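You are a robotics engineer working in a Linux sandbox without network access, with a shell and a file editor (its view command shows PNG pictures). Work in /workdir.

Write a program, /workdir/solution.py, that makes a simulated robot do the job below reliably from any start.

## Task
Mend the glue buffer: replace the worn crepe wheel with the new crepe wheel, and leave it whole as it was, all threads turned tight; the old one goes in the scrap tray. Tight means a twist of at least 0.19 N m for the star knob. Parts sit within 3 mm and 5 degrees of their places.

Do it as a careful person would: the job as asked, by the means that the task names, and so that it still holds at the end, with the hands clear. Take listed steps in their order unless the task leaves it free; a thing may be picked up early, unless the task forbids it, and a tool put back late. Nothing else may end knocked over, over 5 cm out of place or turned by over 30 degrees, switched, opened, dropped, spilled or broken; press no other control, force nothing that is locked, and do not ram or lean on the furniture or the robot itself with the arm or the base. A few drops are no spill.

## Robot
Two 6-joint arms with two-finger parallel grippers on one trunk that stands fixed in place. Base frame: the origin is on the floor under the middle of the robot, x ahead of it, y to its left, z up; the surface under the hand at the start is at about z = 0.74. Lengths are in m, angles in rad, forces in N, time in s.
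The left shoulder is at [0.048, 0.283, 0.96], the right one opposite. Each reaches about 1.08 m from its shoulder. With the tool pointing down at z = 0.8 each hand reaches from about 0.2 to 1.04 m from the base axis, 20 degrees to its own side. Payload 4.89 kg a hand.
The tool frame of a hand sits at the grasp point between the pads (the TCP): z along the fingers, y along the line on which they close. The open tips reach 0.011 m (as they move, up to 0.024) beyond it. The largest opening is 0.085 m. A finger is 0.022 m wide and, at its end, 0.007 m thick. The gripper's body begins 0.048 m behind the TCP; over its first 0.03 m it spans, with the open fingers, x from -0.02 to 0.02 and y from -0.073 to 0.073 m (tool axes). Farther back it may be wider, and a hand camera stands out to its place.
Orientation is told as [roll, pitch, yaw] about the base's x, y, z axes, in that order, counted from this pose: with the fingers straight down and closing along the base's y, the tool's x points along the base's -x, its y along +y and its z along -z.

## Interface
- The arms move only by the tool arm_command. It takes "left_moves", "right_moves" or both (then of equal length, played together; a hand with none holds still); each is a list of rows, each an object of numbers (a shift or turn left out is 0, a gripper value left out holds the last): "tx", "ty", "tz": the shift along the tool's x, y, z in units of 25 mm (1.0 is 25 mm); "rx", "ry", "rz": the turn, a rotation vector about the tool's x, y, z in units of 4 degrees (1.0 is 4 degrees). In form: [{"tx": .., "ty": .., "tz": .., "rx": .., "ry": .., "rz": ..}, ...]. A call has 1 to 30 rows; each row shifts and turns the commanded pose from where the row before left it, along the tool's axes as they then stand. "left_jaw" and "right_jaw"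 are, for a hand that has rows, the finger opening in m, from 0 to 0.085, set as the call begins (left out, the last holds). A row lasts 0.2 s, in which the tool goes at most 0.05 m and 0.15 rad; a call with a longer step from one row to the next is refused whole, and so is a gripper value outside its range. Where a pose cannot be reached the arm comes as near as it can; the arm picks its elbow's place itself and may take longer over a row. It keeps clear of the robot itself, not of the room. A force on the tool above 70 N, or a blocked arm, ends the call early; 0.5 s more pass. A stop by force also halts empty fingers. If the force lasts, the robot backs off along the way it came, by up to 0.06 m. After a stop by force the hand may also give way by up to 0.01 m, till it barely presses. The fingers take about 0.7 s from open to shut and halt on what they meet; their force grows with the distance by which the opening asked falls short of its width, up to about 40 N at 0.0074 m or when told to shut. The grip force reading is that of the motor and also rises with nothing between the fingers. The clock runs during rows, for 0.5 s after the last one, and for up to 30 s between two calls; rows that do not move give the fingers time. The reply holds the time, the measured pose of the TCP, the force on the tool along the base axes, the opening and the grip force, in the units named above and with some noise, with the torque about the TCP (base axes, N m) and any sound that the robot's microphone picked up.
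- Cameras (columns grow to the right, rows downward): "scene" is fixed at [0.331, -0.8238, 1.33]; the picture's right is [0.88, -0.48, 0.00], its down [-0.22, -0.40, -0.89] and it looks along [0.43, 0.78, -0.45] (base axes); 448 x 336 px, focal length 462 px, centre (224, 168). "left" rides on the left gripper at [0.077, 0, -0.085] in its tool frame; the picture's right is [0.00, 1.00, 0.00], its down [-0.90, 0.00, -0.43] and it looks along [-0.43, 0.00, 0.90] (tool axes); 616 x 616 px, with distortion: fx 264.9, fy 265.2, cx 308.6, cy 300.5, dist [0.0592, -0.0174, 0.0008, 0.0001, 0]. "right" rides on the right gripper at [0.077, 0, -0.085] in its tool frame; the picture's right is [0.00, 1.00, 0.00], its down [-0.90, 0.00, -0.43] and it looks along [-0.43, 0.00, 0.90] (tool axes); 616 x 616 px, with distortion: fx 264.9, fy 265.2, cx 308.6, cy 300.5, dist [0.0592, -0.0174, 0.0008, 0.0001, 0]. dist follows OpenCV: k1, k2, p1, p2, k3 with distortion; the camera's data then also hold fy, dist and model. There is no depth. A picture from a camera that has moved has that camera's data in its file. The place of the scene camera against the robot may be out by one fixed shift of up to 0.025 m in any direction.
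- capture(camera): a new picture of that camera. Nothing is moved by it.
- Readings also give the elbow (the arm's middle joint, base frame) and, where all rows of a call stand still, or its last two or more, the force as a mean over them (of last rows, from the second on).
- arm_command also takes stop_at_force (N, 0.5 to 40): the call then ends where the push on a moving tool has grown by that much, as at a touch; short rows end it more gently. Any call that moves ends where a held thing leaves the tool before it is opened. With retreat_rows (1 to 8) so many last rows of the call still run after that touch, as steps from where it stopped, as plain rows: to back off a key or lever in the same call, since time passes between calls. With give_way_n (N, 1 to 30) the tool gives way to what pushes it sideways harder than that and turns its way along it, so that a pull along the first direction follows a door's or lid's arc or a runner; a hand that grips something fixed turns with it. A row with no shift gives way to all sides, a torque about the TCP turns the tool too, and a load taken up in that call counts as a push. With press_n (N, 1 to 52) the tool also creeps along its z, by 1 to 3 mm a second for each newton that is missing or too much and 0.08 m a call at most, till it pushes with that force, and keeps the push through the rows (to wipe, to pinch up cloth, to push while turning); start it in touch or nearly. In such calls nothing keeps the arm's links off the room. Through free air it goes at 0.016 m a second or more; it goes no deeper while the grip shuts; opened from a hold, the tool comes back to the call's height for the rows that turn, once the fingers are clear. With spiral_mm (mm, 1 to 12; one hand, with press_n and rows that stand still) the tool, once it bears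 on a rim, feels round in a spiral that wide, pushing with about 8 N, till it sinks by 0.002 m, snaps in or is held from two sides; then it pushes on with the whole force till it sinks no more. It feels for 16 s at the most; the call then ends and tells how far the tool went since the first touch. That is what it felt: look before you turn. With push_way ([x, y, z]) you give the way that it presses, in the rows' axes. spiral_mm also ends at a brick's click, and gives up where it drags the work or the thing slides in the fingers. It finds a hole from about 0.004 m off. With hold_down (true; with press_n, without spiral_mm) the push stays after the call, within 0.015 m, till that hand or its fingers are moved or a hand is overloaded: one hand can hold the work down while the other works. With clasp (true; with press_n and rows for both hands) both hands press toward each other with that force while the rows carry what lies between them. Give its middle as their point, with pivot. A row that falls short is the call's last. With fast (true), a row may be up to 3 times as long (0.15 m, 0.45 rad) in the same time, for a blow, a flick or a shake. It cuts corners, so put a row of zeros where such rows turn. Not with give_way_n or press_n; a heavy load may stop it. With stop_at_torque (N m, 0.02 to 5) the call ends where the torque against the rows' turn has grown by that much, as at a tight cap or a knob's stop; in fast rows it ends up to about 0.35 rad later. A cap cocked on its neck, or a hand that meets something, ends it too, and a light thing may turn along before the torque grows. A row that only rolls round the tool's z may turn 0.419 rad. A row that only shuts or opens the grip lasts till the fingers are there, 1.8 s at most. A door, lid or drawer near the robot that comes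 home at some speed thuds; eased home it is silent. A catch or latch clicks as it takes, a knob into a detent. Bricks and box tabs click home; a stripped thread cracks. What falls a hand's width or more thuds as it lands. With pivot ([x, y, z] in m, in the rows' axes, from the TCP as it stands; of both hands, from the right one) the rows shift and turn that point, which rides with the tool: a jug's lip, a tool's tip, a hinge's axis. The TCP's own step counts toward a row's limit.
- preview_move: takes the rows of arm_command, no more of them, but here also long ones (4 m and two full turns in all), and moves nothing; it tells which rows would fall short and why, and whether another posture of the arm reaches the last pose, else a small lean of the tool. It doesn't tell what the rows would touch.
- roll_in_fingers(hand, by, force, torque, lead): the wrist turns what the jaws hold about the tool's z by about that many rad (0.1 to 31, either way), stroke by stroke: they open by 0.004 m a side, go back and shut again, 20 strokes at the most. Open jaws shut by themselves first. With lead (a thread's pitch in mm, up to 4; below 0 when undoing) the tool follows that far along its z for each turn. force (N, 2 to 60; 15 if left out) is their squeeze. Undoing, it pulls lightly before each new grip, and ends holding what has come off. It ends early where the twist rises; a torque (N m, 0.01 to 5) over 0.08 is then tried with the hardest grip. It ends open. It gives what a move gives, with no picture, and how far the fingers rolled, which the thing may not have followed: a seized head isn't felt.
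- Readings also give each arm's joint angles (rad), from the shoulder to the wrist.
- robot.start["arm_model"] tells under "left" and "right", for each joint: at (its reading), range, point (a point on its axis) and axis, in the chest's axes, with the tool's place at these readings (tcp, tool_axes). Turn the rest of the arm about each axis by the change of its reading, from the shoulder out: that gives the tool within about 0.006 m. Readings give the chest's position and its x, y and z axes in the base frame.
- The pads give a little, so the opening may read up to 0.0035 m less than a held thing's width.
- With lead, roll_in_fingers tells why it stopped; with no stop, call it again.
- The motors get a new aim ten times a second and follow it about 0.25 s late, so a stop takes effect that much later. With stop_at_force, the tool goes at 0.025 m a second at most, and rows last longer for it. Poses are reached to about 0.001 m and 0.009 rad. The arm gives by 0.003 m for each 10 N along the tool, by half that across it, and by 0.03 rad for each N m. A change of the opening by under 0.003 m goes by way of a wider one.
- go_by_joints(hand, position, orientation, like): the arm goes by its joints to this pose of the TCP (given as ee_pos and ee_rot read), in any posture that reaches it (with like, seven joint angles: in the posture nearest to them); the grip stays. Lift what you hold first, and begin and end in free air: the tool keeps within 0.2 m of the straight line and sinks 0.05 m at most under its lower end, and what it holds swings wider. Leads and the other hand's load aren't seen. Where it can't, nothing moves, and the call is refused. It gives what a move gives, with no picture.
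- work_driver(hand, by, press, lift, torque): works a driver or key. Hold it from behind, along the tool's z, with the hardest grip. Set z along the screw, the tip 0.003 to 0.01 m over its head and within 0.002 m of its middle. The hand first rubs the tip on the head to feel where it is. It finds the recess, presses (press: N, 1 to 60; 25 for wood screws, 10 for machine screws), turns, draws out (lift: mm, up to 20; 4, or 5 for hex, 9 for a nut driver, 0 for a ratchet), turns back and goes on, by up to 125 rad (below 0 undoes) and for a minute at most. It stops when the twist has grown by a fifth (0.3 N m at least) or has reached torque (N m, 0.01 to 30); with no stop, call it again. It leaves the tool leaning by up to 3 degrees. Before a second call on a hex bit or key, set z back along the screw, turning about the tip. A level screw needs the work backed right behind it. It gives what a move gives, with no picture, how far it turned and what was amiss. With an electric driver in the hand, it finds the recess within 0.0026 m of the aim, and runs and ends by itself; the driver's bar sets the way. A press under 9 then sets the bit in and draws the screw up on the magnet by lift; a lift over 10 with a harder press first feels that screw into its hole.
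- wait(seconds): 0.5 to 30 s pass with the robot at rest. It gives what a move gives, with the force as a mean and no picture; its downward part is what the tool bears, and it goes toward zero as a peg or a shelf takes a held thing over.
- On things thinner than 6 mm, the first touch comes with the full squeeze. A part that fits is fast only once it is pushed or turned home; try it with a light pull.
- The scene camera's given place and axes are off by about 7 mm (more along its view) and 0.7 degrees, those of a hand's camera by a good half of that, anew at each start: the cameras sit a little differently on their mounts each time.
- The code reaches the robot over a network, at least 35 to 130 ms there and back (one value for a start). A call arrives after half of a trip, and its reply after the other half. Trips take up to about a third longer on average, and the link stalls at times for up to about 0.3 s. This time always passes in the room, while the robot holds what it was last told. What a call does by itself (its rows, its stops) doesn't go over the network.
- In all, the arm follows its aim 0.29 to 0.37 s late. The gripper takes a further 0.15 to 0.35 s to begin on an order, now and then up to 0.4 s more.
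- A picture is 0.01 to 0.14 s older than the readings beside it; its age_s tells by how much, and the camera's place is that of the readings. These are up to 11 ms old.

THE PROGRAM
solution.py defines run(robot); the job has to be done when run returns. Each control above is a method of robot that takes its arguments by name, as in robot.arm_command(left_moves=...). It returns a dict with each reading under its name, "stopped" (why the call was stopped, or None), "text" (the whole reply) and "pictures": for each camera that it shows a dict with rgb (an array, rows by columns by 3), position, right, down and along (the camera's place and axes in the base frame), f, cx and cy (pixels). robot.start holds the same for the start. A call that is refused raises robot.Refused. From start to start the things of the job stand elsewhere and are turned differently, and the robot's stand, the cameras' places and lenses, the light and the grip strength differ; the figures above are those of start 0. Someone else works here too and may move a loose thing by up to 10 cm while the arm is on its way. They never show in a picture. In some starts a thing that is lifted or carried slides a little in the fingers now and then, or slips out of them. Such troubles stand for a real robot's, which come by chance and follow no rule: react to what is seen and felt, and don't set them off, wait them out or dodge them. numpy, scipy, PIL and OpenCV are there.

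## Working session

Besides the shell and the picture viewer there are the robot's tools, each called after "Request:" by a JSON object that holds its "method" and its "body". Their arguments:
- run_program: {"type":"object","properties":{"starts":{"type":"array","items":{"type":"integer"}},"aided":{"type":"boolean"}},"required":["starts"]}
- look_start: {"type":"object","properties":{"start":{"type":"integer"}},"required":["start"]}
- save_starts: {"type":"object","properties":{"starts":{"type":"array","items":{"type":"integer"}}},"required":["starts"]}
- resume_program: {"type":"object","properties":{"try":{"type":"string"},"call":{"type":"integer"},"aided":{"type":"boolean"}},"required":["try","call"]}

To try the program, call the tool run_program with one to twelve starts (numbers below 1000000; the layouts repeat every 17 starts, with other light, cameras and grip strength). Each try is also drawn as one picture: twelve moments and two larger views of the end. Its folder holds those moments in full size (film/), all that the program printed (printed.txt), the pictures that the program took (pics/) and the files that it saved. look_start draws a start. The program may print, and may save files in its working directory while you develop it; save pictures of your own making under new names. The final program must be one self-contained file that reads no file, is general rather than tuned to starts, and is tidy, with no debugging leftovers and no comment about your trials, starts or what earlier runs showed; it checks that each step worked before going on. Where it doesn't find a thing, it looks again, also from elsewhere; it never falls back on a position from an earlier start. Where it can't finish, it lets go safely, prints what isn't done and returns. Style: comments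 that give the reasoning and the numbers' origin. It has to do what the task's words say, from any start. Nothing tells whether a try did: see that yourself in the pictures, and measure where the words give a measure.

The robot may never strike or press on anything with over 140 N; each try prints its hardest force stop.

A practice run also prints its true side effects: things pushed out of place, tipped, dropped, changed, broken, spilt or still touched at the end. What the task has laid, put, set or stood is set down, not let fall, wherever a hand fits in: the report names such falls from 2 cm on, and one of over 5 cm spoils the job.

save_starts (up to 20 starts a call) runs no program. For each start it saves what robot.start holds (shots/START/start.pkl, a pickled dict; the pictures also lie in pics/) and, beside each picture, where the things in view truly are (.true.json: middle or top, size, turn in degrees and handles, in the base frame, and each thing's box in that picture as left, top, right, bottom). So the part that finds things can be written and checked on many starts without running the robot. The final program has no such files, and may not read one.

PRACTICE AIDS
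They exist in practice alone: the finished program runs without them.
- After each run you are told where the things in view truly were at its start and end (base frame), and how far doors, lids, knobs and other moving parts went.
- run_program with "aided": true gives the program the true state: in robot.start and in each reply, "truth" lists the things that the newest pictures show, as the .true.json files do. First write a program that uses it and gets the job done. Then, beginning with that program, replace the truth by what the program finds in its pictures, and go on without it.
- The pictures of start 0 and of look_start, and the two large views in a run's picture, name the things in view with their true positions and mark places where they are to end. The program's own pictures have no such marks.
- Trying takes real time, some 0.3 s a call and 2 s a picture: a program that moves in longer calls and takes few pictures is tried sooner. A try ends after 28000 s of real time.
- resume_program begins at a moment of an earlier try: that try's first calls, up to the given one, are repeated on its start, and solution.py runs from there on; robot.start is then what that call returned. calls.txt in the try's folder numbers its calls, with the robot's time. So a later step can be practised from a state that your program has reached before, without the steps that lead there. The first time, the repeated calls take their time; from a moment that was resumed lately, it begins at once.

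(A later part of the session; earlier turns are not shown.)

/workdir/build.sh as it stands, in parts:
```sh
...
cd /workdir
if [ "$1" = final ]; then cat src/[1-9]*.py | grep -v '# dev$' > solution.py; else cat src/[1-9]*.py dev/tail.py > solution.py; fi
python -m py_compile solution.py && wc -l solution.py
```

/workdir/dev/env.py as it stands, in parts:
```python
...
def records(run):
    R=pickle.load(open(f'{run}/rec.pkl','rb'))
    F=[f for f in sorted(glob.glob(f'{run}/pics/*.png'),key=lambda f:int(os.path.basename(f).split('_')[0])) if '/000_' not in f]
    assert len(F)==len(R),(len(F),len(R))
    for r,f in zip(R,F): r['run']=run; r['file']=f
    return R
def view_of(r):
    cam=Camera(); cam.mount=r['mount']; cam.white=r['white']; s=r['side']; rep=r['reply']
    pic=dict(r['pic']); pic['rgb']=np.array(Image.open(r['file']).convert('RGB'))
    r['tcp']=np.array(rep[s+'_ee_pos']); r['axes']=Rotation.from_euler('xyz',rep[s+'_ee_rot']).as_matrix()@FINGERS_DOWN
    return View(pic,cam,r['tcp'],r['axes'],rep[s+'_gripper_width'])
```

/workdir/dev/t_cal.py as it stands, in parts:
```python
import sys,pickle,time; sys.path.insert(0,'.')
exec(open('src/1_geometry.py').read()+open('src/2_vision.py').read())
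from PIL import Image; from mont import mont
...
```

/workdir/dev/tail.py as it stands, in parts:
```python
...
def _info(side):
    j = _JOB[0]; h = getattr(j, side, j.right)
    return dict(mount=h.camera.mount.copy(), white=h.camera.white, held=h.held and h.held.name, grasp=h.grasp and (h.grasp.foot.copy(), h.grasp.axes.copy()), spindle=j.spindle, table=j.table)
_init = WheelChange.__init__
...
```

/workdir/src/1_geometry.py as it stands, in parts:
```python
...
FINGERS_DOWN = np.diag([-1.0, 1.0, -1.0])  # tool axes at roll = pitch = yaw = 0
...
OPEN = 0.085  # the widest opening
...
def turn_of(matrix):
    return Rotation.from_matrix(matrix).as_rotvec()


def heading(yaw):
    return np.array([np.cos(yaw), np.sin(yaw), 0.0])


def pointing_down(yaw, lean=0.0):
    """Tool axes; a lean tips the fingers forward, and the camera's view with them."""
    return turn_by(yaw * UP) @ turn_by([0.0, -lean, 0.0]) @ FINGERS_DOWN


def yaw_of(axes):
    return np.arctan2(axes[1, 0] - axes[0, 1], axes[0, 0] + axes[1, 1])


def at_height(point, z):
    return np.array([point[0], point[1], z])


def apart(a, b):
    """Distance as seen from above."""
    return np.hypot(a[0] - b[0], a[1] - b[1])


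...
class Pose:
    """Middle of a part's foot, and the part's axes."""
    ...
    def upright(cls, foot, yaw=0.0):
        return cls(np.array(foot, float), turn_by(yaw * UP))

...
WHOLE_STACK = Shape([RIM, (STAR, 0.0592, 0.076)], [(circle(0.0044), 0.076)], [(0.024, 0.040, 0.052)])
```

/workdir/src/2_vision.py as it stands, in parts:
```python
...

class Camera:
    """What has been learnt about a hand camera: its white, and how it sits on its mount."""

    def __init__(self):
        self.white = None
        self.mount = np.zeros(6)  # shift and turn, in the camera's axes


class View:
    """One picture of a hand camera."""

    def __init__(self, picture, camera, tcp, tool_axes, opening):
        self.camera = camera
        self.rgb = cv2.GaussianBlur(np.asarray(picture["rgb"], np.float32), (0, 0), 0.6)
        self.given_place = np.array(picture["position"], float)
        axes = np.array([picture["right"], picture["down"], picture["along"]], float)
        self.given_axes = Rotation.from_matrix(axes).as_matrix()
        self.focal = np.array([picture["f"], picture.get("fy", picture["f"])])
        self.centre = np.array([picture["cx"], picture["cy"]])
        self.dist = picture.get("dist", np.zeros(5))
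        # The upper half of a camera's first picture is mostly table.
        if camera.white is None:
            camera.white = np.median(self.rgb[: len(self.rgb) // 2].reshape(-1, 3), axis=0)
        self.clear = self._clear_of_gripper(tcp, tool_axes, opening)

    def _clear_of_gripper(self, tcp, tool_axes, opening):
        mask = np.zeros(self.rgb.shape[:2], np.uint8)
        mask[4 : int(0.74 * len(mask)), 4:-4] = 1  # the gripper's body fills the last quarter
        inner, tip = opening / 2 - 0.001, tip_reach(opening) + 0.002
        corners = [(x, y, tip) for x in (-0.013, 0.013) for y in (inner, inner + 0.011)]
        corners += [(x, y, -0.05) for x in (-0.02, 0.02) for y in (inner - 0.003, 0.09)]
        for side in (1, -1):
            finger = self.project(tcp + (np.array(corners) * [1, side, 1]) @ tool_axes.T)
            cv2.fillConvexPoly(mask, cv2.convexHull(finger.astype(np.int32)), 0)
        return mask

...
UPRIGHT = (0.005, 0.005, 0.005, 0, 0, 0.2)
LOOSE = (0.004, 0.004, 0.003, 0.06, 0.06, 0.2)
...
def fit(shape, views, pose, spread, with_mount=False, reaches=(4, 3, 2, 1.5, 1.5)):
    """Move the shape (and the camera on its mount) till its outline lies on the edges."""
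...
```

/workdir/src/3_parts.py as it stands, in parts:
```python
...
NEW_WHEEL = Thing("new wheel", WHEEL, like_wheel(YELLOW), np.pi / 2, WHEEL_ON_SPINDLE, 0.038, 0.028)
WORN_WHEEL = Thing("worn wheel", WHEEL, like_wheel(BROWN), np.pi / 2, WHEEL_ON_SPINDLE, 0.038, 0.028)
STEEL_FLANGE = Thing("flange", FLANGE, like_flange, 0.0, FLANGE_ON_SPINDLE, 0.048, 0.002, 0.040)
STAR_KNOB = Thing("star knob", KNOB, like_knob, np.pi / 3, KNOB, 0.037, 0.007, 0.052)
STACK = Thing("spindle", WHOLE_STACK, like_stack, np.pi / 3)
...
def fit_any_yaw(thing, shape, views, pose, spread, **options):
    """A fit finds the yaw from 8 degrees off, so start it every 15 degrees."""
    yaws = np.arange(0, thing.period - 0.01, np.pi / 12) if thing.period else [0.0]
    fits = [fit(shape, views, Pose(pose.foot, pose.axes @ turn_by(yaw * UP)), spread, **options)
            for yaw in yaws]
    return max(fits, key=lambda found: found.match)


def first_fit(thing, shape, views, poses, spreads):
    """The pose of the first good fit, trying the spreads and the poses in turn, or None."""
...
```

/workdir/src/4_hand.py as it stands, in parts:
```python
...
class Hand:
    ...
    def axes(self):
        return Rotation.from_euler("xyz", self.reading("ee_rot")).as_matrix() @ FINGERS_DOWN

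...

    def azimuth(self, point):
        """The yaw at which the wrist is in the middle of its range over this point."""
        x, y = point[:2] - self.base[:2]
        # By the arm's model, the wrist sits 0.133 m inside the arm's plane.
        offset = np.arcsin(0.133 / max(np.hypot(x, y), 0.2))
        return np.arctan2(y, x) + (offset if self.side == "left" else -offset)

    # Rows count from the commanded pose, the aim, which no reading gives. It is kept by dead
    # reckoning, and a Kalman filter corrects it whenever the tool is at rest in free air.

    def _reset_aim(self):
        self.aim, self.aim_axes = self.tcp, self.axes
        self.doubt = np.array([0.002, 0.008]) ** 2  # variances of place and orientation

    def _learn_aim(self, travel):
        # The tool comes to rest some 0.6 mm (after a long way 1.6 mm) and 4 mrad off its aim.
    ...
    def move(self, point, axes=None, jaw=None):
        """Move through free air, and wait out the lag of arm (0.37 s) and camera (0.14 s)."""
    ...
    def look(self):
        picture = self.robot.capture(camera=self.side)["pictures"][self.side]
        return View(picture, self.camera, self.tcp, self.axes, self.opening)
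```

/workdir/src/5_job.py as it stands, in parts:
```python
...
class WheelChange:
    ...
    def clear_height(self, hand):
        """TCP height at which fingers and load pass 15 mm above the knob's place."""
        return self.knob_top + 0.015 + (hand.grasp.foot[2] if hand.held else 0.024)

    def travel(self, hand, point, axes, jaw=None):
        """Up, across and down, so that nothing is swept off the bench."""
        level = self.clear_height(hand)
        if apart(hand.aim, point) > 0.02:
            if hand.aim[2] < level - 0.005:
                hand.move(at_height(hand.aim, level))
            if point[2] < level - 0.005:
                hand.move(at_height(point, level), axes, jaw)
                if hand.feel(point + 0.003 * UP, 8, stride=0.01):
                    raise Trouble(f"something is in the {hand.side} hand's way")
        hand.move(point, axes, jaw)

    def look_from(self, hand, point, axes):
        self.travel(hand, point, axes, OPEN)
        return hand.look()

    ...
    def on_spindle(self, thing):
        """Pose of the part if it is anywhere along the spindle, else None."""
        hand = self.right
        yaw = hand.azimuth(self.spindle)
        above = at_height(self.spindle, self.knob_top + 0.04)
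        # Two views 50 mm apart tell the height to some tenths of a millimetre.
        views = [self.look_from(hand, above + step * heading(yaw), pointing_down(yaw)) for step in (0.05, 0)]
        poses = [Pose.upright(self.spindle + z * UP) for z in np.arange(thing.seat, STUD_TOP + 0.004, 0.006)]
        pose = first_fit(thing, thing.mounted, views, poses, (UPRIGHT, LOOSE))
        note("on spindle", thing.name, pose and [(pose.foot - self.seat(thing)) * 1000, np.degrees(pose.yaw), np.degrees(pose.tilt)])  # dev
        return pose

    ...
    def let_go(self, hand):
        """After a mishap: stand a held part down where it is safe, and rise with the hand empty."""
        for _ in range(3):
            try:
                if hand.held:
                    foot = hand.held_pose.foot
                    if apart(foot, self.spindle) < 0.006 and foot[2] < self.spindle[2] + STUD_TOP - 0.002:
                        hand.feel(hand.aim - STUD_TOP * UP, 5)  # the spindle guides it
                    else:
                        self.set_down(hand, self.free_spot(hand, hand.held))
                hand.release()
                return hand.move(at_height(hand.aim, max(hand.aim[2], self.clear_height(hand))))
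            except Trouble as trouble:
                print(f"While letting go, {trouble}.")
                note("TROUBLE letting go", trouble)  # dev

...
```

```bash
cd /workdir && cat > dev/t_hand.py <<'EOF'
exec(open('/workdir/dev/env.py').read())
TH={t.name:t for t in (NEW_WHEEL,WORN_WHEEL,STEEL_FLANGE,STAR_KNOB)}
KEY={'new wheel':'new','worn wheel':'worn','flange':'steel','star knob':'star'}
HALF={'new wheel':.02,'worn wheel':.02,'flange':.006,'star knob':.012}
for run in sys.argv[1:]:
    R=records(run); 
    sp=[t for t in R[0]['truth'] if t['name'].startswith('star')][0]['centre']
    off=None
    for r in R:
        if r['spindle'] is not None and off is None:
            off=r['spindle']-(np.array(sp)-[0,0,.064]); print(run,'vision-truth at spindle',off*1000)
        if r['where'][-2]!='check_grasp': continue
        v=view_of(r); th=TH[r['held']]
        exp=Pose(r['tcp']+r['axes']@r['grasp'][0], r['axes']@r['grasp'][1])
        p=first_fit(th,th.shape,[v],[exp],[LOOSE])
        T=[t for t in r['truth'] if t['name'].startswith(KEY[th.name])]
        if not T or p is None: print('   ',th.name,'no truth/fit'); continue
        c=np.array(T[0]['centre']); e=p.foot+p.axes[:,2]*HALF[th.name]
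        print('   ',r['side'],f'{th.name:11s}','yaw %.2f'%yaw_of(r['axes']@FINGERS_DOWN),'vis-truth-off (tool)',(e-c-off)@r['axes']*1000,' truth+off-tcp',(c+off-r['tcp'])@r['axes']*1000,'tilt',np.round(np.degrees(p.tilt),1),T[0].get('tilt'))
EOF
python dev/t_hand.py runs/013_start{0,1,7,8,12}
```

```text
runs/013_start0 vision-truth at spindle [-1.72  0.4  -0.2 ]
    right star knob   yaw 1.84 vis-truth-off (tool) [-1.34  0.17  2.36]  truth+off-tcp [ 0.82  1.38 19.59] tilt 1.7 1
    right flange      yaw 0.38 vis-truth-off (tool) [-0.25  0.19 -0.09]  truth+off-tcp [ 0.35  0.83 18.9 ] tilt 0.3 0
    right worn wheel  yaw 0.71 vis-truth-off (tool) [-0.35 -0.06  0.63]  truth+off-tcp [ 0.27  1.34 30.8 ] tilt 0.4 0
    right new wheel   yaw -0.42 vis-truth-off (tool) [ 0.2  -0.13  0.11]  truth+off-tcp [-0.65 -0.24 30.3 ] tilt 0.5 0
    right flange      yaw 0.35 vis-truth-off (tool) [-0.47 -0.05  0.39]  truth+off-tcp [ 2.02  1.08 17.09] tilt 0.4 0
    right star knob   yaw 2.96 vis-truth-off (tool) [-0.6  -0.06  0.64]  truth+off-tcp [-2.92 -0.32 18.7 ] tilt 0.6 1
    left worn wheel  yaw -0.10 vis-truth-off (tool) [-0.23 -0.46 -0.88]  truth+off-tcp [ 0.15  0.6  32.6 ] tilt 0.4 0
runs/013_start1 vision-truth at spindle [ 1.14 -1.16  1.5 ]
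    right star knob   yaw 0.30 vis-truth-off (tool) [-0.69  0.39  1.29]  truth+off-tcp [-1.04 -1.84 19.92] tilt 0.3 0
    right flange      yaw 0.54 vis-truth-off (tool) [ 0.35  0.26 -0.11]  truth+off-tcp [ 1.05 -2.11 18.1 ] tilt 1.2 1
    right worn wheel  yaw 0.70 vis-truth-off (tool) [-0.1  -0.43  0.34]  truth+off-tcp [ 1.28 -1.14 29.9 ] tilt 0.4 0
    right new wheel   yaw -0.19 vis-truth-off (tool) [ 0.2  -0.38 -0.17]  truth+off-tcp [ 0.4  -0.55 31.2 ] tilt 0.3 0
    right flange      yaw 0.30 vis-truth-off (tool) [-0.35  0.53 -0.13]  truth+off-tcp [-0.1  -1.78 17.8 ] tilt 0.0 0
    right star knob   yaw 2.91 vis-truth-off (tool) [-0.54  0.25  0.48]  truth+off-tcp [ 2.8   0.61 18.2 ] tilt 1.0 1
    left worn wheel  yaw -0.15 vis-truth-off (tool) [-0.36  0.83  1.12]  truth+off-tcp [-0.11 -0.85 30.9 ] tilt 0.3 0
runs/013_start7 vision-truth at spindle [-0.56 -1.   -0.23]
    right star knob   yaw 0.34 vis-truth-off (tool) [-0.41 -0.39  1.13]  truth+off-tcp [ 1.08 -0.4  19.93] tilt 0.9 0
    right flange      yaw 0.53 vis-truth-off (tool) [ 0.07 -0.15  0.02]  truth+off-tcp [-0.69 -0.6  18.93] tilt 0.4 0
    right worn wheel  yaw 0.68 vis-truth-off (tool) [0.36 0.13 0.54]  truth+off-tcp [-0.02 -0.39 30.33] tilt 0.5 0
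    right new wheel   yaw 0.76 vis-truth-off (tool) [ 0.98  0.21 -0.2 ]  truth+off-tcp [-1.01 -0.27 31.03] tilt 0.7 0
    right flange      yaw 0.32 vis-truth-off (tool) [ 0.67 -0.06 -0.06]  truth+off-tcp [-1.29 -0.61 17.24] tilt 0.4 0
    right star knob   yaw 2.94 vis-truth-off (tool) [-1.15 -0.29  0.65]  truth+off-tcp [-1.11  1.34 17.84] tilt 0.6 1
    left worn wheel  yaw 0.10 vis-truth-off (tool) [ 0.4   0.76 -0.6 ]  truth+off-tcp [ 0.26 -1.12 31.53] tilt 0.3 0
runs/013_start8 vision-truth at spindle [-1.42  0.14 -0.81]
    right star knob   yaw 0.38 vis-truth-off (tool) [-1.97  0.51  1.9 ]  truth+off-tcp [ 0.23  0.25 20.01] tilt 1.7 0
    right flange      yaw 0.55 vis-truth-off (tool) [ 0.33 -0.26  0.13]  truth+off-tcp [-1.23  1.11 18.31] tilt 0.3 0
    right worn wheel  yaw 0.69 vis-truth-off (tool) [ 0.38 -0.39 -0.58]  truth+off-tcp [-2.04  1.3  31.4 ] tilt 0.2 0
    right new wheel   yaw -0.33 vis-truth-off (tool) [0.69 0.55 0.1 ]  truth+off-tcp [ 0.47 -0.64 32.61] tilt 0.6 0
    right flange      yaw 0.36 vis-truth-off (tool) [-0.1   0.64 -0.1 ]  truth+off-tcp [-0.24  0.12 17.21] tilt 0.8 0
    right star knob   yaw 2.98 vis-truth-off (tool) [-1.91 -0.5   1.59]  truth+off-tcp [-5.45  0.43 17.23] tilt 0.7 1
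    left worn wheel  yaw -0.00 vis-truth-off (tool) [-0.15  0.89 -0.63]  truth+off-tcp [-0.75 -0.06 33.21] tilt 0.4 0
runs/013_start12 vision-truth at spindle [1.02 0.81 0.22]
    right star knob   yaw 0.23 vis-truth-off (tool) [-1.21  0.13  1.48]  truth+off-tcp [-2.38  0.66 19.18] tilt 1.0 0
    right flange      yaw 0.42 vis-truth-off (tool) [-0.48  0.43  0.44]  truth+off-tcp [ 0.84  0.18 17.58] tilt 0.2 0
    right worn wheel  yaw 0.59 vis-truth-off (tool) [-0.19  0.65  0.28]  truth+off-tcp [-0.76 -0.42 30.08] tilt 0.5 0
    right new wheel   yaw 0.93 vis-truth-off (tool) [ 0.29  0.41 -0.09]  truth+off-tcp [-0.94 -0.5  31.77] tilt 0.2 0
    right flange      yaw 0.24 vis-truth-off (tool) [ 0.19 -0.06 -0.05]  truth+off-tcp [-0.88  0.72 18.08] tilt 0.2 0
    right star knob   yaw 2.86 vis-truth-off (tool) [-1.31  0.22  1.17]  truth+off-tcp [ 2.15 -1.33 18.29] tilt 0.8 0
    left worn wheel  yaw -0.08 vis-truth-off (tool) [ 0.05 -0.75 -0.03]  truth+off-tcp [-0.17  1.08 30.78] tilt 0.4 0
```

```bash
cd /workdir && cat > dev/t_given.py <<'EOF'
exec(open('/workdir/dev/env.py').read())
for run in sys.argv[1:]:
    R=[r for r in records(run) if r['side']=='right']; print(run)
    A=[];b=[];A2=[];b2=[]
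    for r in R:
        rep=r['reply']; tcp=np.array(rep['right_ee_pos']); ax=Rotation.from_euler('xyz',rep['right_ee_rot']).as_matrix()@FINGERS_DOWN
        d=np.array(r['pic']['position'])-tcp
        A.append(np.c_[ax,np.eye(3)[:,:2]]); b.append(d)
        C=np.array([r['pic'][k] for k in ('right','down','along')])
        if r is R[0]: C0=C@ax
        if len(A)<10: print('  yaw %.2f'%yaw_of(ax@FINGERS_DOWN), d@ax*1000, turn_of((C@ax).T@C0)*1000)
    A=np.concatenate(A);b=np.concatenate(b); x=np.linalg.lstsq(A,b,rcond=None)[0]; print(x*1000,'rms',np.std(A@x-b)*1000)
EOF
python dev/t_given.py runs/013_start{0,1,8}
```

```text
runs/013_start0
  yaw -0.00 [ 78.62   0.78 -84.92] [-0. -0.  0.]
  yaw 0.34 [ 78.11   1.38 -84.95] [-0.8   0.86  0.25]
  yaw 0.34 [ 77.78   1.44 -84.7 ] [-0.36 -0.05  1.03]
  yaw 0.34 [ 77.98   1.25 -84.64] [0.12 1.2  0.76]
  yaw 2.09 [ 75.26   1.25 -84.67] [-1.8   2.47  0.69]
  yaw 2.74 [ 75.13  -0.17 -84.95] [-4.    1.54  0.87]
  yaw -1.41 [ 77.78  -1.61 -84.7 ] [-1.65 -1.16  0.87]
  yaw -2.06 [ 76.7   -1.72 -84.8 ] [-2.39  0.38  0.92]
  yaw -0.00 [ 78.36   0.58 -85.01] [-0.27  0.43  1.04]
[ 76.84  -0.04 -84.66  -1.55   0.7 ] rms 0.17562752333603138
runs/013_start1
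  yaw -0.00 [ 75.88  -0.68 -84.63] [ 0.  0. -0.]
  yaw 0.30 [ 75.96  -1.18 -84.84] [ 0.23 -1.49 -2.11]
  yaw 0.30 [ 76.04  -1.14 -84.6 ] [-2.   -0.6  -0.95]
  yaw 0.30 [ 76.34  -1.09 -84.75] [ 0.53 -1.66 -1.56]
  yaw 2.05 [ 78.27  -0.29 -84.64] [ 0.95  1.39 -0.74]
  yaw 2.70 [ 78.23   0.45 -84.7 ] [ 1.07  1.63 -1.44]
  yaw -1.45 [ 75.19   0.8  -84.45] [-1.89  1.92 -1.99]
  yaw -2.11 [ 76.36   1.41 -84.87] [-0.68  1.87 -2.51]
  yaw 0.00 [ 75.73  -1.   -84.75] [-0.   -0.12 -1.56]
[ 76.77   0.03 -84.66   0.99  -1.11] rms 0.18182222267227652
runs/013_start8
  yaw -0.00 [ 78.25   0.13 -84.59] [0. 0. 0.]
  yaw 0.36 [ 77.85   0.88 -84.57] [-0.13  0.4   0.89]
  yaw 0.37 [ 77.67   0.81 -84.89] [-0.14  0.85  1.35]
  yaw 0.36 [ 77.73   0.39 -84.96] [-1.07  0.53  1.12]
  yaw 2.11 [ 75.94   0.6  -84.86] [-2.2  -1.68  1.65]
  yaw 2.76 [ 75.54  -0.06 -84.7 ] [-0.78 -1.29  1.83]
  yaw -1.39 [ 77.45  -1.13 -84.56] [ 1.68 -0.68  1.02]
  yaw -2.04 [ 76.17  -1.06 -84.71] [ 3.1  -1.08  1.36]
  yaw -0.00 [ 77.8    0.74 -84.5 ] [0.98 0.95 1.86]
[ 76.83  -0.08 -84.64  -1.15   0.31] rms 0.2032508407007906
```

```bash
cd /workdir && cat > dev/t_var.py <<'EOF'
exec(open('/workdir/dev/env.py').read())
TH={t.name:t for t in (NEW_WHEEL,WORN_WHEEL,STEEL_FLANGE,STAR_KNOB)}
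for run in sys.argv[1:]:
    R=[r for r in records(run) if r['side']=='right']; print(run)
    sp=np.array([t for t in R[0]['truth'] if t['name'].startswith('star')][0]['centre'])-[0,0,.064]
    last=R[-1]
    for var in 'ABC':
        cam=Camera(); cam.white=last['white']; cam.mount=last['mount'].copy()
        V=[]
        for r in R:
            v=view_of(r); v.camera=cam
            if r is R[0]: P0=(v.given_place-r['tcp'])@r['axes']; C0=v.given_axes@r['axes']
            if var!='A': v.given_place=r['tcp']+r['axes']@np.array([.0768,0,-.0847])
            if var=='C': v.given_axes=C0@r['axes'].T
            V.append(v)
        cal=[v for v,r in zip(V,R) if 'calibrate' in r['where']]
        f=fit_any_yaw(STACK,WHOLE_STACK,cal,Pose.upright(last['spindle'] if var=='A' else sp),UPRIGHT,with_mount=True,reaches=(6,5,4,3,3,2,2,1.5,1.5))
        cam.mount=f.mount
        ms=[fit(WHOLE_STACK,[v],f.pose,(1e-9,0,0,0,0,0),reaches=(1.5,)).match for v in cal]
        ys=[]
        for v,r in zip(V,R):
            if r['where'][-2]!='check_grasp': continue
            th=TH[r['held']]; exp=Pose(r['tcp']+r['axes']@r['grasp'][0], r['axes']@r['grasp'][1])
            p=first_fit(th,th.shape,[v],[exp],[LOOSE]); ys.append(((p.foot+p.axes[:,2]*th.shape.height*.7-r['tcp'])@r['axes'])[1]*1000)
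        print(' ',var,'spindle-truth',(f.pose.foot-sp)*1000,'mount',f.mount*1000,'match %.3f'%np.mean(ms),'in-hand y',np.array(ys))
EOF
python dev/t_var.py runs/013_start{0,1,7,8,12,4,5,10}
```

```text
runs/013_start0
  A spindle-truth [-1.72  0.4  -0.4 ] mount [  0.5    1.89   6.52   0.32 -11.18  -6.47] match 0.837 in-hand y [ 1.53  1.01  1.3  -0.39  1.03 -0.32]
  B spindle-truth [-0.02 -0.35 -0.46] mount [  0.5    1.9    6.58   0.38 -11.33  -6.95] match 0.833 in-hand y [ 0.07 -0.03 -0.01 -0.1  -0.06  0.11]
  C spindle-truth [-0.06 -0.08 -1.24] mount [  0.36   1.53   7.35  -0.4  -13.56  -7.46] match 0.828 in-hand y [0.05 0.06 0.05 0.01 0.04 0.08]
runs/013_start1
  A spindle-truth [ 1.14 -1.15  1.3 ] mount [-0.08  4.74  6.97 -1.91 -1.4   3.  ] match 0.864 in-hand y [-1.5  -1.85 -1.56 -0.98 -1.24  0.93]
  B spindle-truth [0.17 0.05 0.33] mount [-0.17  4.27  8.05 -1.25 -2.49  4.03] match 0.866 in-hand y [-0.07 -0.2  -0.12  0.05  0.08 -0.01]
  C spindle-truth [-0.1  -0.09  0.24] mount [-0.02  4.03  7.95 -0.56 -2.46  4.31] match 0.871 in-hand y [-0.01 -0.    0.   -0.    0.01  0.04]
runs/013_start7
  A spindle-truth [-0.55 -1.   -0.39] mount [ 3.4  -0.24  6.88  8.65  0.17  4.09] match 0.815 in-hand y [-0.77 -0.74 -0.26 -0.05 -0.67  1.1 ]
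  B spindle-truth [-0.14 -0.14 -0.5 ] mount [ 3.78 -0.5   7.02  9.22  2.26  4.17] match 0.815 in-hand y [0.24 0.14 0.29 0.22 0.25 0.04]
  C spindle-truth [-0.05 -0.22 -0.12] mount [ 3.67 -0.41  6.57  9.33  1.4   6.19] match 0.812 in-hand y [0.19 0.21 0.21 0.25 0.2  0.21]
runs/013_start8
  A spindle-truth [-1.42  0.14 -0.77] mount [-3.79 -2.37  0.14 15.01 -2.12 -0.04] match 0.753 in-hand y [ 0.7   0.85  0.9  -0.12  0.71 -0.13]
  B spindle-truth [-0.31 -0.16 -0.08] mount [-4.31 -1.76 -0.57 13.84 -4.84  0.51] match 0.753 in-hand y [ 0.05  0.   -0.17 -0.18 -0.08 -0.08]
  C spindle-truth [-0.01 -0.19  0.  ] mount [-4.14 -1.75 -0.57 14.33 -3.05 -2.08] match 0.767 in-hand y [-0.12 -0.13 -0.17 -0.27 -0.19 -0.09]
runs/013_start12
  A spindle-truth [1.02 0.81 0.25] mount [ 0.03  1.65 -5.48  4.87  2.61 -0.58] match 0.861 in-hand y [ 0.76  0.6   0.24 -0.09  0.65 -1.13]
  B spindle-truth [-0.16 -0.28  0.4 ] mount [ 0.18  1.79 -5.8   5.07  3.41 -0.49] match 0.864 in-hand y [-0.05 -0.06 -0.12 -0.07  0.07 -0.06]
  C spindle-truth [-0.18 -0.17  0.31] mount [ 0.17  1.73 -5.8   4.5   3.04 -1.  ] match 0.864 in-hand y [-0.02  0.01 -0.01  0.01  0.01  0.01]
runs/013_start4
  A spindle-truth [1.6  0.61 0.88] mount [ 1.66  3.32  1.61 -2.59 -1.94 -3.07] match 0.832 in-hand y []
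  B spindle-truth [ 0.24  0.05 -0.58] mount [ 1.83  2.5   2.93 -1.61 -0.45 -5.51] match 0.829 in-hand y []
  C spindle-truth [0.   0.   0.17] mount [ 1.97  2.77  2.2  -2.02  0.93 -6.92] match 0.832 in-hand y []
runs/013_start5
  A spindle-truth [0.79 0.67 0.99] mount [ 0.29  2.94 -2.63  1.86 -1.23 -5.99] match 0.848 in-hand y []
  B spindle-truth [-0.09 -0.29  1.06] mount [-0.03  3.15 -2.39  0.92 -3.06 -1.53] match 0.834 in-hand y []
  C spindle-truth [-0.1  -0.23  0.85] mount [ 0.02  2.9  -2.35  2.12 -3.61 -1.39] match 0.837 in-hand y []
runs/013_start10
  A spindle-truth [ 1.   -0.26 -0.  ] mount [ 0.4  -0.71 -2.44 -3.55 -3.52  0.03] match 0.763 in-hand y [0.27]
  B spindle-truth [-0.08  0.18 -0.08] mount [ 0.26 -0.86 -2.64 -2.35 -4.24  0.92] match 0.760 in-hand y [-0.02]
  C spindle-truth [-0.07  0.06 -0.34] mount [ 0.11 -0.7  -2.2  -3.58 -5.79  2.32] match 0.762 in-hand y [0.07]
```

```bash
cd /workdir && python - <<'EOF'
p='src/2_vision.py'; s=open(p).read()
old=s[s.index('class Camera:'):s.index('    def _clear_of_gripper')]
new='''class Camera:
    """What has been learnt about a hand camera: its white, and how it sits on the gripper."""

    def __init__(self):
        self.white = None
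        self.place = self.axes = None  # as given with its first picture, in the tool's axes
        self.mount = np.zeros(6)  # the shift and turn by which those are off, in its own axes


class View:
    """One picture of a hand camera."""

    def __init__(self, picture, camera, tcp, tool_axes, opening):
        self.camera = camera
        self.rgb = cv2.GaussianBlur(np.asarray(picture["rgb"], np.float32), (0, 0), 0.6)
        self.focal = np.array([picture["f"], picture.get("fy", picture["f"])])
        self.centre = np.array([picture["cx"], picture["cy"]])
        self.dist = picture.get("dist", np.zeros(5))
        if camera.white is None:
            # The upper half of a camera's first picture is mostly table.
            camera.white = np.median(self.rgb[: len(self.rgb) // 2].reshape(-1, 3), axis=0)
            camera.place = (picture["position"] - tcp) @ tool_axes
            axes = Rotation.from_matrix([picture["right"], picture["down"], picture["along"]])
            camera.axes = axes.as_matrix() @ tool_axes
        # The places given with the pictures and the tool's readings disagree by up to 2 mm.
        # The hand is steered by the readings, so the camera's pose is derived from them too.
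        self.given_place, self.given_axes = tcp + tool_axes @ camera.place, camera.axes @ tool_axes.T
        self.clear = self._clear_of_gripper(tcp, tool_axes, opening)

'''
s=s.replace(old,new); open(p,'w').write(s)

p='src/4_hand.py'; s=open(p).read()
s=s.replace('''    # Rows count from the commanded pose''','''    def within_reach(self, point):
        """The point, drawn in towards the arm's base if the hand cannot point down at it."""
        # By the arm's model: upper arm and forearm span 0.80 m short of being straight,
        # and end 0.2 m above the TCP, 0.1 m behind it and 0.133 m to its side.
        rise = point[2] + 0.2 - self.base[2]
        reach = np.hypot(np.sqrt(0.80**2 - rise**2) + 0.1, 0.133)
        return at_height(self.base + (point - self.base) * min(reach / apart(point, self.base), 1), point[2])

    # Rows count from the commanded pose''')
open(p,'w').write(s)

p='src/5_job.py'; s=open(p).read()
s=s.replace('''                hand.move(at_height(hand.aim, level))
            if point[2] < level - 0.005:
                hand.move(at_height(point, level), axes, jaw)''','''                hand.move(hand.within_reach(at_height(hand.aim, level)))
            if point[2] < level - 0.005:
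                hand.move(hand.within_reach(at_height(point, level)), axes, jaw)''')
s=s.replace('''        self.travel(hand, point, axes, OPEN)
        return hand.look()''','''        self.travel(hand, hand.within_reach(point), axes, OPEN)
        return hand.look()''')
s=s.replace('''        yaw = hand.azimuth(self.spindle)
        above = at_height(self.spindle, self.knob_top + 0.04)
        # Two views 50 mm apart tell the height to some tenths of a millimetre.
        views = [self.look_from(hand, above + step * heading(yaw), pointing_down(yaw)) for step in (0.05, 0)]
''','''        above = at_height(self.spindle, self.knob_top + 0.04)
        # One view from nearly straight above and one from 30 degrees aside, to tell the height.
        views = []
        for turn, step in ((-1.6, 0.05), (0, 0)):
            yaw = hand.azimuth(self.spindle) + turn
            views.append(self.look_from(hand, above + step * heading(yaw), pointing_down(yaw)))
''')
s=s.replace('''                return hand.move(at_height(hand.aim, max(hand.aim[2], self.clear_height(hand))))''','''                level = max(hand.aim[2], self.clear_height(hand))
                return hand.move(hand.within_reach(at_height(hand.aim, level)))''')
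open(p,'w').write(s)

p='dev/tail.py'; s=open(p).read()
s=s.replace("white=h.camera.white,","white=h.camera.white, cplace=h.camera.place, caxes=h.camera.axes,")
open(p,'w').write(s)
p='dev/env.py'; s=open(p).read()
s=s.replace("cam=Camera(); cam.mount=r['mount']; cam.white=r['white']; s=r['side']; rep=r['reply']","cam=Camera(); cam.mount=r['mount']; s=r['side']; rep=r['reply']\n    if r.get('cplace') is not None: cam.white,cam.place,cam.axes=r['white'],r['cplace'],r['caxes']")
open(p,'w').write(s)
EOF
./build.sh dev
```

```text
1160 solution.py
```

Request:
{"method": "run_program", "body": {"starts": [4,5,10,2,3,9,11,13,14,15,16,17], "aided": true}}

```text
start 4: the program ran to its end; ended at 612 s after 301 calls; force stops 0; side effects: none; picture: runs/014_start4/film.png
truly, at the start (base frame, m): new crepe wheel middle [0.807, -0.305, 0.76], turned -174.0 degrees; steel flange middle [0.85, -0.1, 0.886], turned -90.0 degrees; star knob middle [0.85, -0.1, 0.904], turned -90.0 degrees; worn crepe wheel middle [0.85, -0.1, 0.86], turned -90.0 degrees; scrap tray top [0.849, 0.214, 0.744], turned -106.0 degrees
truly, at the end (base frame, m): new crepe wheel middle [0.85, -0.1, 0.86], turned 179.0 degrees; steel flange middle [0.85, -0.099, 0.886], turned -88.0 degrees; star knob middle [0.85, -0.1, 0.904], turned 153.0 degrees; worn crepe wheel middle [0.85, 0.215, 0.764], turned -57.0 degrees; scrap tray top [0.849, 0.214, 0.744], turned -106.0 degrees
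Attempt 1: the flange slipped out of the fingers.
The wheel is changed.

start 5: the program ran to its end; ended at 604 s after 282 calls; force stops 0; side effects: none; picture: runs/014_start5/film.png
truly, at the start (base frame, m): new crepe wheel middle [0.677, -0.198, 0.76], turned -59.0 degrees; steel flange middle [0.8, 0.0, 0.886], turned -90.0 degrees; star knob middle [0.8, 0.0, 0.904], turned -90.0 degrees; worn crepe wheel middle [0.8, 0.0, 0.86], turned -90.0 degrees; scrap tray top [0.779, 0.392, 0.744], turned -83.0 degrees
truly, at the end (base frame, m): new crepe wheel middle [0.8, 0.0, 0.86], turned -90.0 degrees; steel flange middle [0.801, 0.0, 0.886], turned -92.0 degrees; star knob middle [0.8, 0.0, 0.904], turned 147.0 degrees; worn crepe wheel middle [0.781, 0.391, 0.764], turned -52.0 degrees; scrap tray top [0.779, 0.392, 0.744], turned -83.0 degrees
The wheel is changed.

start 10: the program ran to its end; ended at 612 s after 286 calls; force stops 0; side effects: none; picture: runs/014_start10/film.png
truly, at the start (base frame, m): new crepe wheel middle [0.821, -0.236, 0.76], turned -59.0 degrees; steel flange middle [0.8, 0.0, 0.886], turned -90.0 degrees; star knob middle [0.8, 0.0, 0.904], turned -90.0 degrees; worn crepe wheel middle [0.8, 0.0, 0.86], turned -90.0 degrees; scrap tray top [0.775, 0.29, 0.744], turned -125.0 degrees
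truly, at the end (base frame, m): new crepe wheel middle [0.8, 0.0, 0.86], turned 1.0 degrees; steel flange middle [0.8, 0.0, 0.886], turned -92.0 degrees; star knob middle [0.8, 0.0, 0.904], turned 152.0 degrees; worn crepe wheel middle [0.775, 0.288, 0.764], turned -57.0 degrees; scrap tray top [0.774, 0.29, 0.744], turned -125.0 degrees
The wheel is changed.

start 2: the program ran to its end; ended at 624 s after 285 calls; force stops 0; side effects: none; picture: runs/014_start2/film.png
truly, at the start (base frame, m): new crepe wheel middle [0.69, -0.248, 0.76], turned 147.0 degrees; steel flange middle [0.8, 0.0, 0.886], turned -90.0 degrees; star knob middle [0.8, 0.0, 0.904], turned -90.0 degrees; worn crepe wheel middle [0.8, 0.0, 0.86], turned -90.0 degrees; scrap tray top [0.855, 0.259, 0.744], turned -123.0 degrees
truly, at the end (base frame, m): new crepe wheel middle [0.8, -0.001, 0.86], turned -180.0 degrees; steel flange middle [0.8, 0.0, 0.886], turned -92.0 degrees; star knob middle [0.8, 0.0, 0.904], turned 137.0 degrees; worn crepe wheel middle [0.855, 0.259, 0.764], turned -62.0 degrees; scrap tray top [0.855, 0.258, 0.744], turned -123.0 degrees
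The wheel is changed.

start 3: the program ran to its end; ended at 646 s after 306 calls; force stops 0; side effects: none; picture: runs/014_start3/film.png
truly, at the start (base frame, m): new crepe wheel middle [0.811, -0.264, 0.76], turned 118.0 degrees; steel flange middle [0.75, -0.05, 0.886], turned -90.0 degrees; star knob middle [0.75, -0.05, 0.904], turned -90.0 degrees; worn crepe wheel middle [0.75, -0.05, 0.86], turned -90.0 degrees; scrap tray top [0.72, 0.293, 0.744], turned -58.0 degrees; scrap tray middle [0.72, 0.293, 0.757], turned -58.0 degrees
truly, at the end (base frame, m): new crepe wheel middle [0.75, -0.051, 0.86], turned 179.0 degrees; steel flange middle [0.749, -0.05, 0.886], turned -94.0 degrees; star knob middle [0.75, -0.05, 0.904], turned 146.0 degrees; worn crepe wheel middle [0.721, 0.293, 0.764], turned -27.0 degrees; scrap tray top [0.72, 0.293, 0.744], turned -58.0 degrees
Attempt 1: the worn wheel slipped out of the fingers.
The wheel is changed.

start 9: the program ran to its end; ended at 686 s after 323 calls; force stops 0; side effects: none; picture: runs/014_start9/film.png
truly, at the start (base frame, m): new crepe wheel middle [0.59, -0.425, 0.76], turned -89.0 degrees; steel flange middle [0.75, -0.15, 0.886], turned -90.0 degrees; star knob middle [0.75, -0.15, 0.904], turned -90.0 degrees; worn crepe wheel middle [0.75, -0.15, 0.86], turned -90.0 degrees; scrap tray top [0.805, 0.189, 0.744], turned -115.0 degrees
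truly, at the end (base frame, m): new crepe wheel middle [0.75, -0.15, 0.86], turned -91.0 degrees; steel flange middle [0.749, -0.15, 0.886], turned -91.0 degrees; star knob middle [0.75, -0.15, 0.904], turned 88.0 degrees; worn crepe wheel middle [0.805, 0.188, 0.764], turned -40.0 degrees; scrap tray top [0.805, 0.189, 0.744], turned -115.0 degrees
Attempt 1: the worn wheel slipped out of the fingers.
Attempt 1: the star knob slipped out of the fingers.
The wheel is changed.

start 11: the program ran to its end; ended at 614 s after 283 calls; force stops 0; side effects: none; picture: runs/014_start11/film.png
truly, at the start (base frame, m): new crepe wheel middle [0.51, -0.43, 0.76], turned 61.0 degrees; steel flange middle [0.7, -0.1, 0.886], turned -90.0 degrees; star knob middle [0.7, -0.1, 0.904], turned -90.0 degrees; worn crepe wheel middle [0.7, -0.1, 0.86], turned -90.0 degrees; scrap tray top [0.631, 0.195, 0.744], turned -115.0 degrees
truly, at the end (base frame, m): new crepe wheel middle [0.7, -0.1, 0.86], turned 90.0 degrees; steel flange middle [0.7, -0.1, 0.886], turned -98.0 degrees; star knob middle [0.7, -0.1, 0.904], turned 148.0 degrees; worn crepe wheel middle [0.632, 0.196, 0.764], turned -51.0 degrees; scrap tray top [0.631, 0.195, 0.744], turned -115.0 degrees
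The wheel is changed.

start 13: the program ran to its end; ended at 644 s after 313 calls; force stops 0; side effects: none; picture: runs/014_start13/film.png
truly, at the start (base frame, m): new crepe wheel middle [0.773, -0.197, 0.76], turned -130.0 degrees; steel flange middle [0.8, 0.0, 0.886], turned -90.0 degrees; star knob middle [0.8, 0.0, 0.904], turned -90.0 degrees; worn crepe wheel middle [0.8, 0.0, 0.86], turned -90.0 degrees; scrap tray top [0.703, 0.376, 0.744], turned -108.0 degrees
truly, at the end (base frame, m): new crepe wheel middle [0.8, 0.0, 0.86], turned -91.0 degrees; steel flange middle [0.8, -0.001, 0.886], turned -169.0 degrees; star knob middle [0.8, 0.0, 0.904], turned 147.0 degrees; worn crepe wheel middle [0.703, 0.377, 0.764], turned -52.0 degrees; scrap tray top [0.703, 0.376, 0.744], turned -108.0 degrees
Attempt 1: the flange slipped out of the fingers.
Attempt 1: the flange slipped out of the fingers.
The wheel is changed.

start 14: the program ran to its end; ended at 598 s after 286 calls; force stops 0; side effects: none; picture: runs/014_start14/film.png
truly, at the start (base frame, m): new crepe wheel middle [0.733, -0.388, 0.76], turned 113.0 degrees; steel flange middle [0.75, -0.15, 0.886], turned -90.0 degrees; star knob middle [0.75, -0.15, 0.904], turned -90.0 degrees; worn crepe wheel middle [0.75, -0.15, 0.86], turned -90.0 degrees; scrap tray top [0.689, 0.218, 0.744], turned -113.0 degrees; scrap tray middle [0.689, 0.218, 0.757], turned -113.0 degrees
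truly, at the end (base frame, m): new crepe wheel middle [0.75, -0.15, 0.86], turned 89.0 degrees; steel flange middle [0.75, -0.149, 0.886], turned -90.0 degrees; star knob middle [0.75, -0.15, 0.904], turned 156.0 degrees; worn crepe wheel middle [0.69, 0.218, 0.764], turned -49.0 degrees; scrap tray top [0.689, 0.218, 0.744], turned -113.0 degrees
The wheel is changed.

start 15: the program ran to its end; ended at 602 s after 285 calls; force stops 0; side effects: none; picture: runs/014_start15/film.png
truly, at the start (base frame, m): new crepe wheel middle [0.646, -0.143, 0.76], turned 142.0 degrees; steel flange middle [0.8, 0.0, 0.886], turned -90.0 degrees; star knob middle [0.8, 0.0, 0.904], turned -90.0 degrees; worn crepe wheel middle [0.8, 0.0, 0.86], turned -90.0 degrees; scrap tray top [0.839, 0.333, 0.744], turned -97.0 degrees
truly, at the end (base frame, m): new crepe wheel middle [0.8, 0.0, 0.86], turned 180.0 degrees; steel flange middle [0.8, 0.0, 0.886], turned -92.0 degrees; star knob middle [0.8, 0.0, 0.904], turned 157.0 degrees; worn crepe wheel middle [0.841, 0.333, 0.764], turned -58.0 degrees; scrap tray top [0.839, 0.333, 0.744], turned -97.0 degrees
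The wheel is changed.

start 16: the program ran to its end; ended at 581 s after 283 calls; force stops 0; side effects: none; picture: runs/014_start16/film.png
truly, at the start (base frame, m): new crepe wheel middle [0.544, -0.156, 0.76], turned -148.0 degrees; steel flange middle [0.7, 0.0, 0.886], turned -90.0 degrees; star knob middle [0.7, 0.0, 0.904], turned -90.0 degrees; worn crepe wheel middle [0.7, 0.0, 0.86], turned -90.0 degrees; scrap tray top [0.603, 0.274, 0.744], turned -123.0 degrees; scrap tray middle [0.603, 0.274, 0.757], turned -123.0 degrees; felt wheel middle [0.73, -0.37, 0.76], turned -80.0 degrees; leaflet middle [0.928, -0.252, 0.873], turned -95.0 degrees
truly, at the end (base frame, m): new crepe wheel middle [0.7, 0.0, 0.86], turned -180.0 degrees; steel flange middle [0.699, 0.0, 0.886], turned -89.0 degrees; star knob middle [0.7, 0.0, 0.904], turned 144.0 degrees; worn crepe wheel middle [0.604, 0.273, 0.764], turned -52.0 degrees; scrap tray top [0.604, 0.274, 0.744], turned -123.0 degrees; scrap tray middle [0.604, 0.274, 0.757], turned -123.0 degrees
The wheel is changed.

start 17: the program ran to its end; ended at 597 s after 251 calls; force stops 0; side effects: none; picture: runs/014_start17/film.png
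truly, at the start (base frame, m): new crepe wheel middle [0.657, -0.291, 0.76], turned -157.0 degrees; steel flange middle [0.7, -0.05, 0.886], turned -90.0 degrees; star knob middle [0.7, -0.05, 0.904], turned -90.0 degrees; worn crepe wheel middle [0.7, -0.05, 0.86], turned -90.0 degrees; scrap tray top [0.73, 0.222, 0.744], turned -53.0 degrees; scrap tray middle [0.73, 0.222, 0.757], turned -53.0 degrees
truly, at the end (base frame, m): steel flange middle [0.491, 0.012, 0.746], turned -80.0 degrees; star knob middle [0.489, -0.109, 0.752], turned -1.0 degrees; worn crepe wheel middle [0.731, 0.223, 0.764], turned -59.0 degrees; scrap tray top [0.73, 0.222, 0.744], turned -53.0 degrees
Attempt 1: the new wheel slipped out of the fingers.
Attempt 2: the new wheel was not found.
Attempt 3: the new wheel was not found.
Attempt 4: the new wheel was not found.
Attempt 5: the new wheel was not found.
Not done: fit the new wheel; fit the flange; screw the star knob tight.
```

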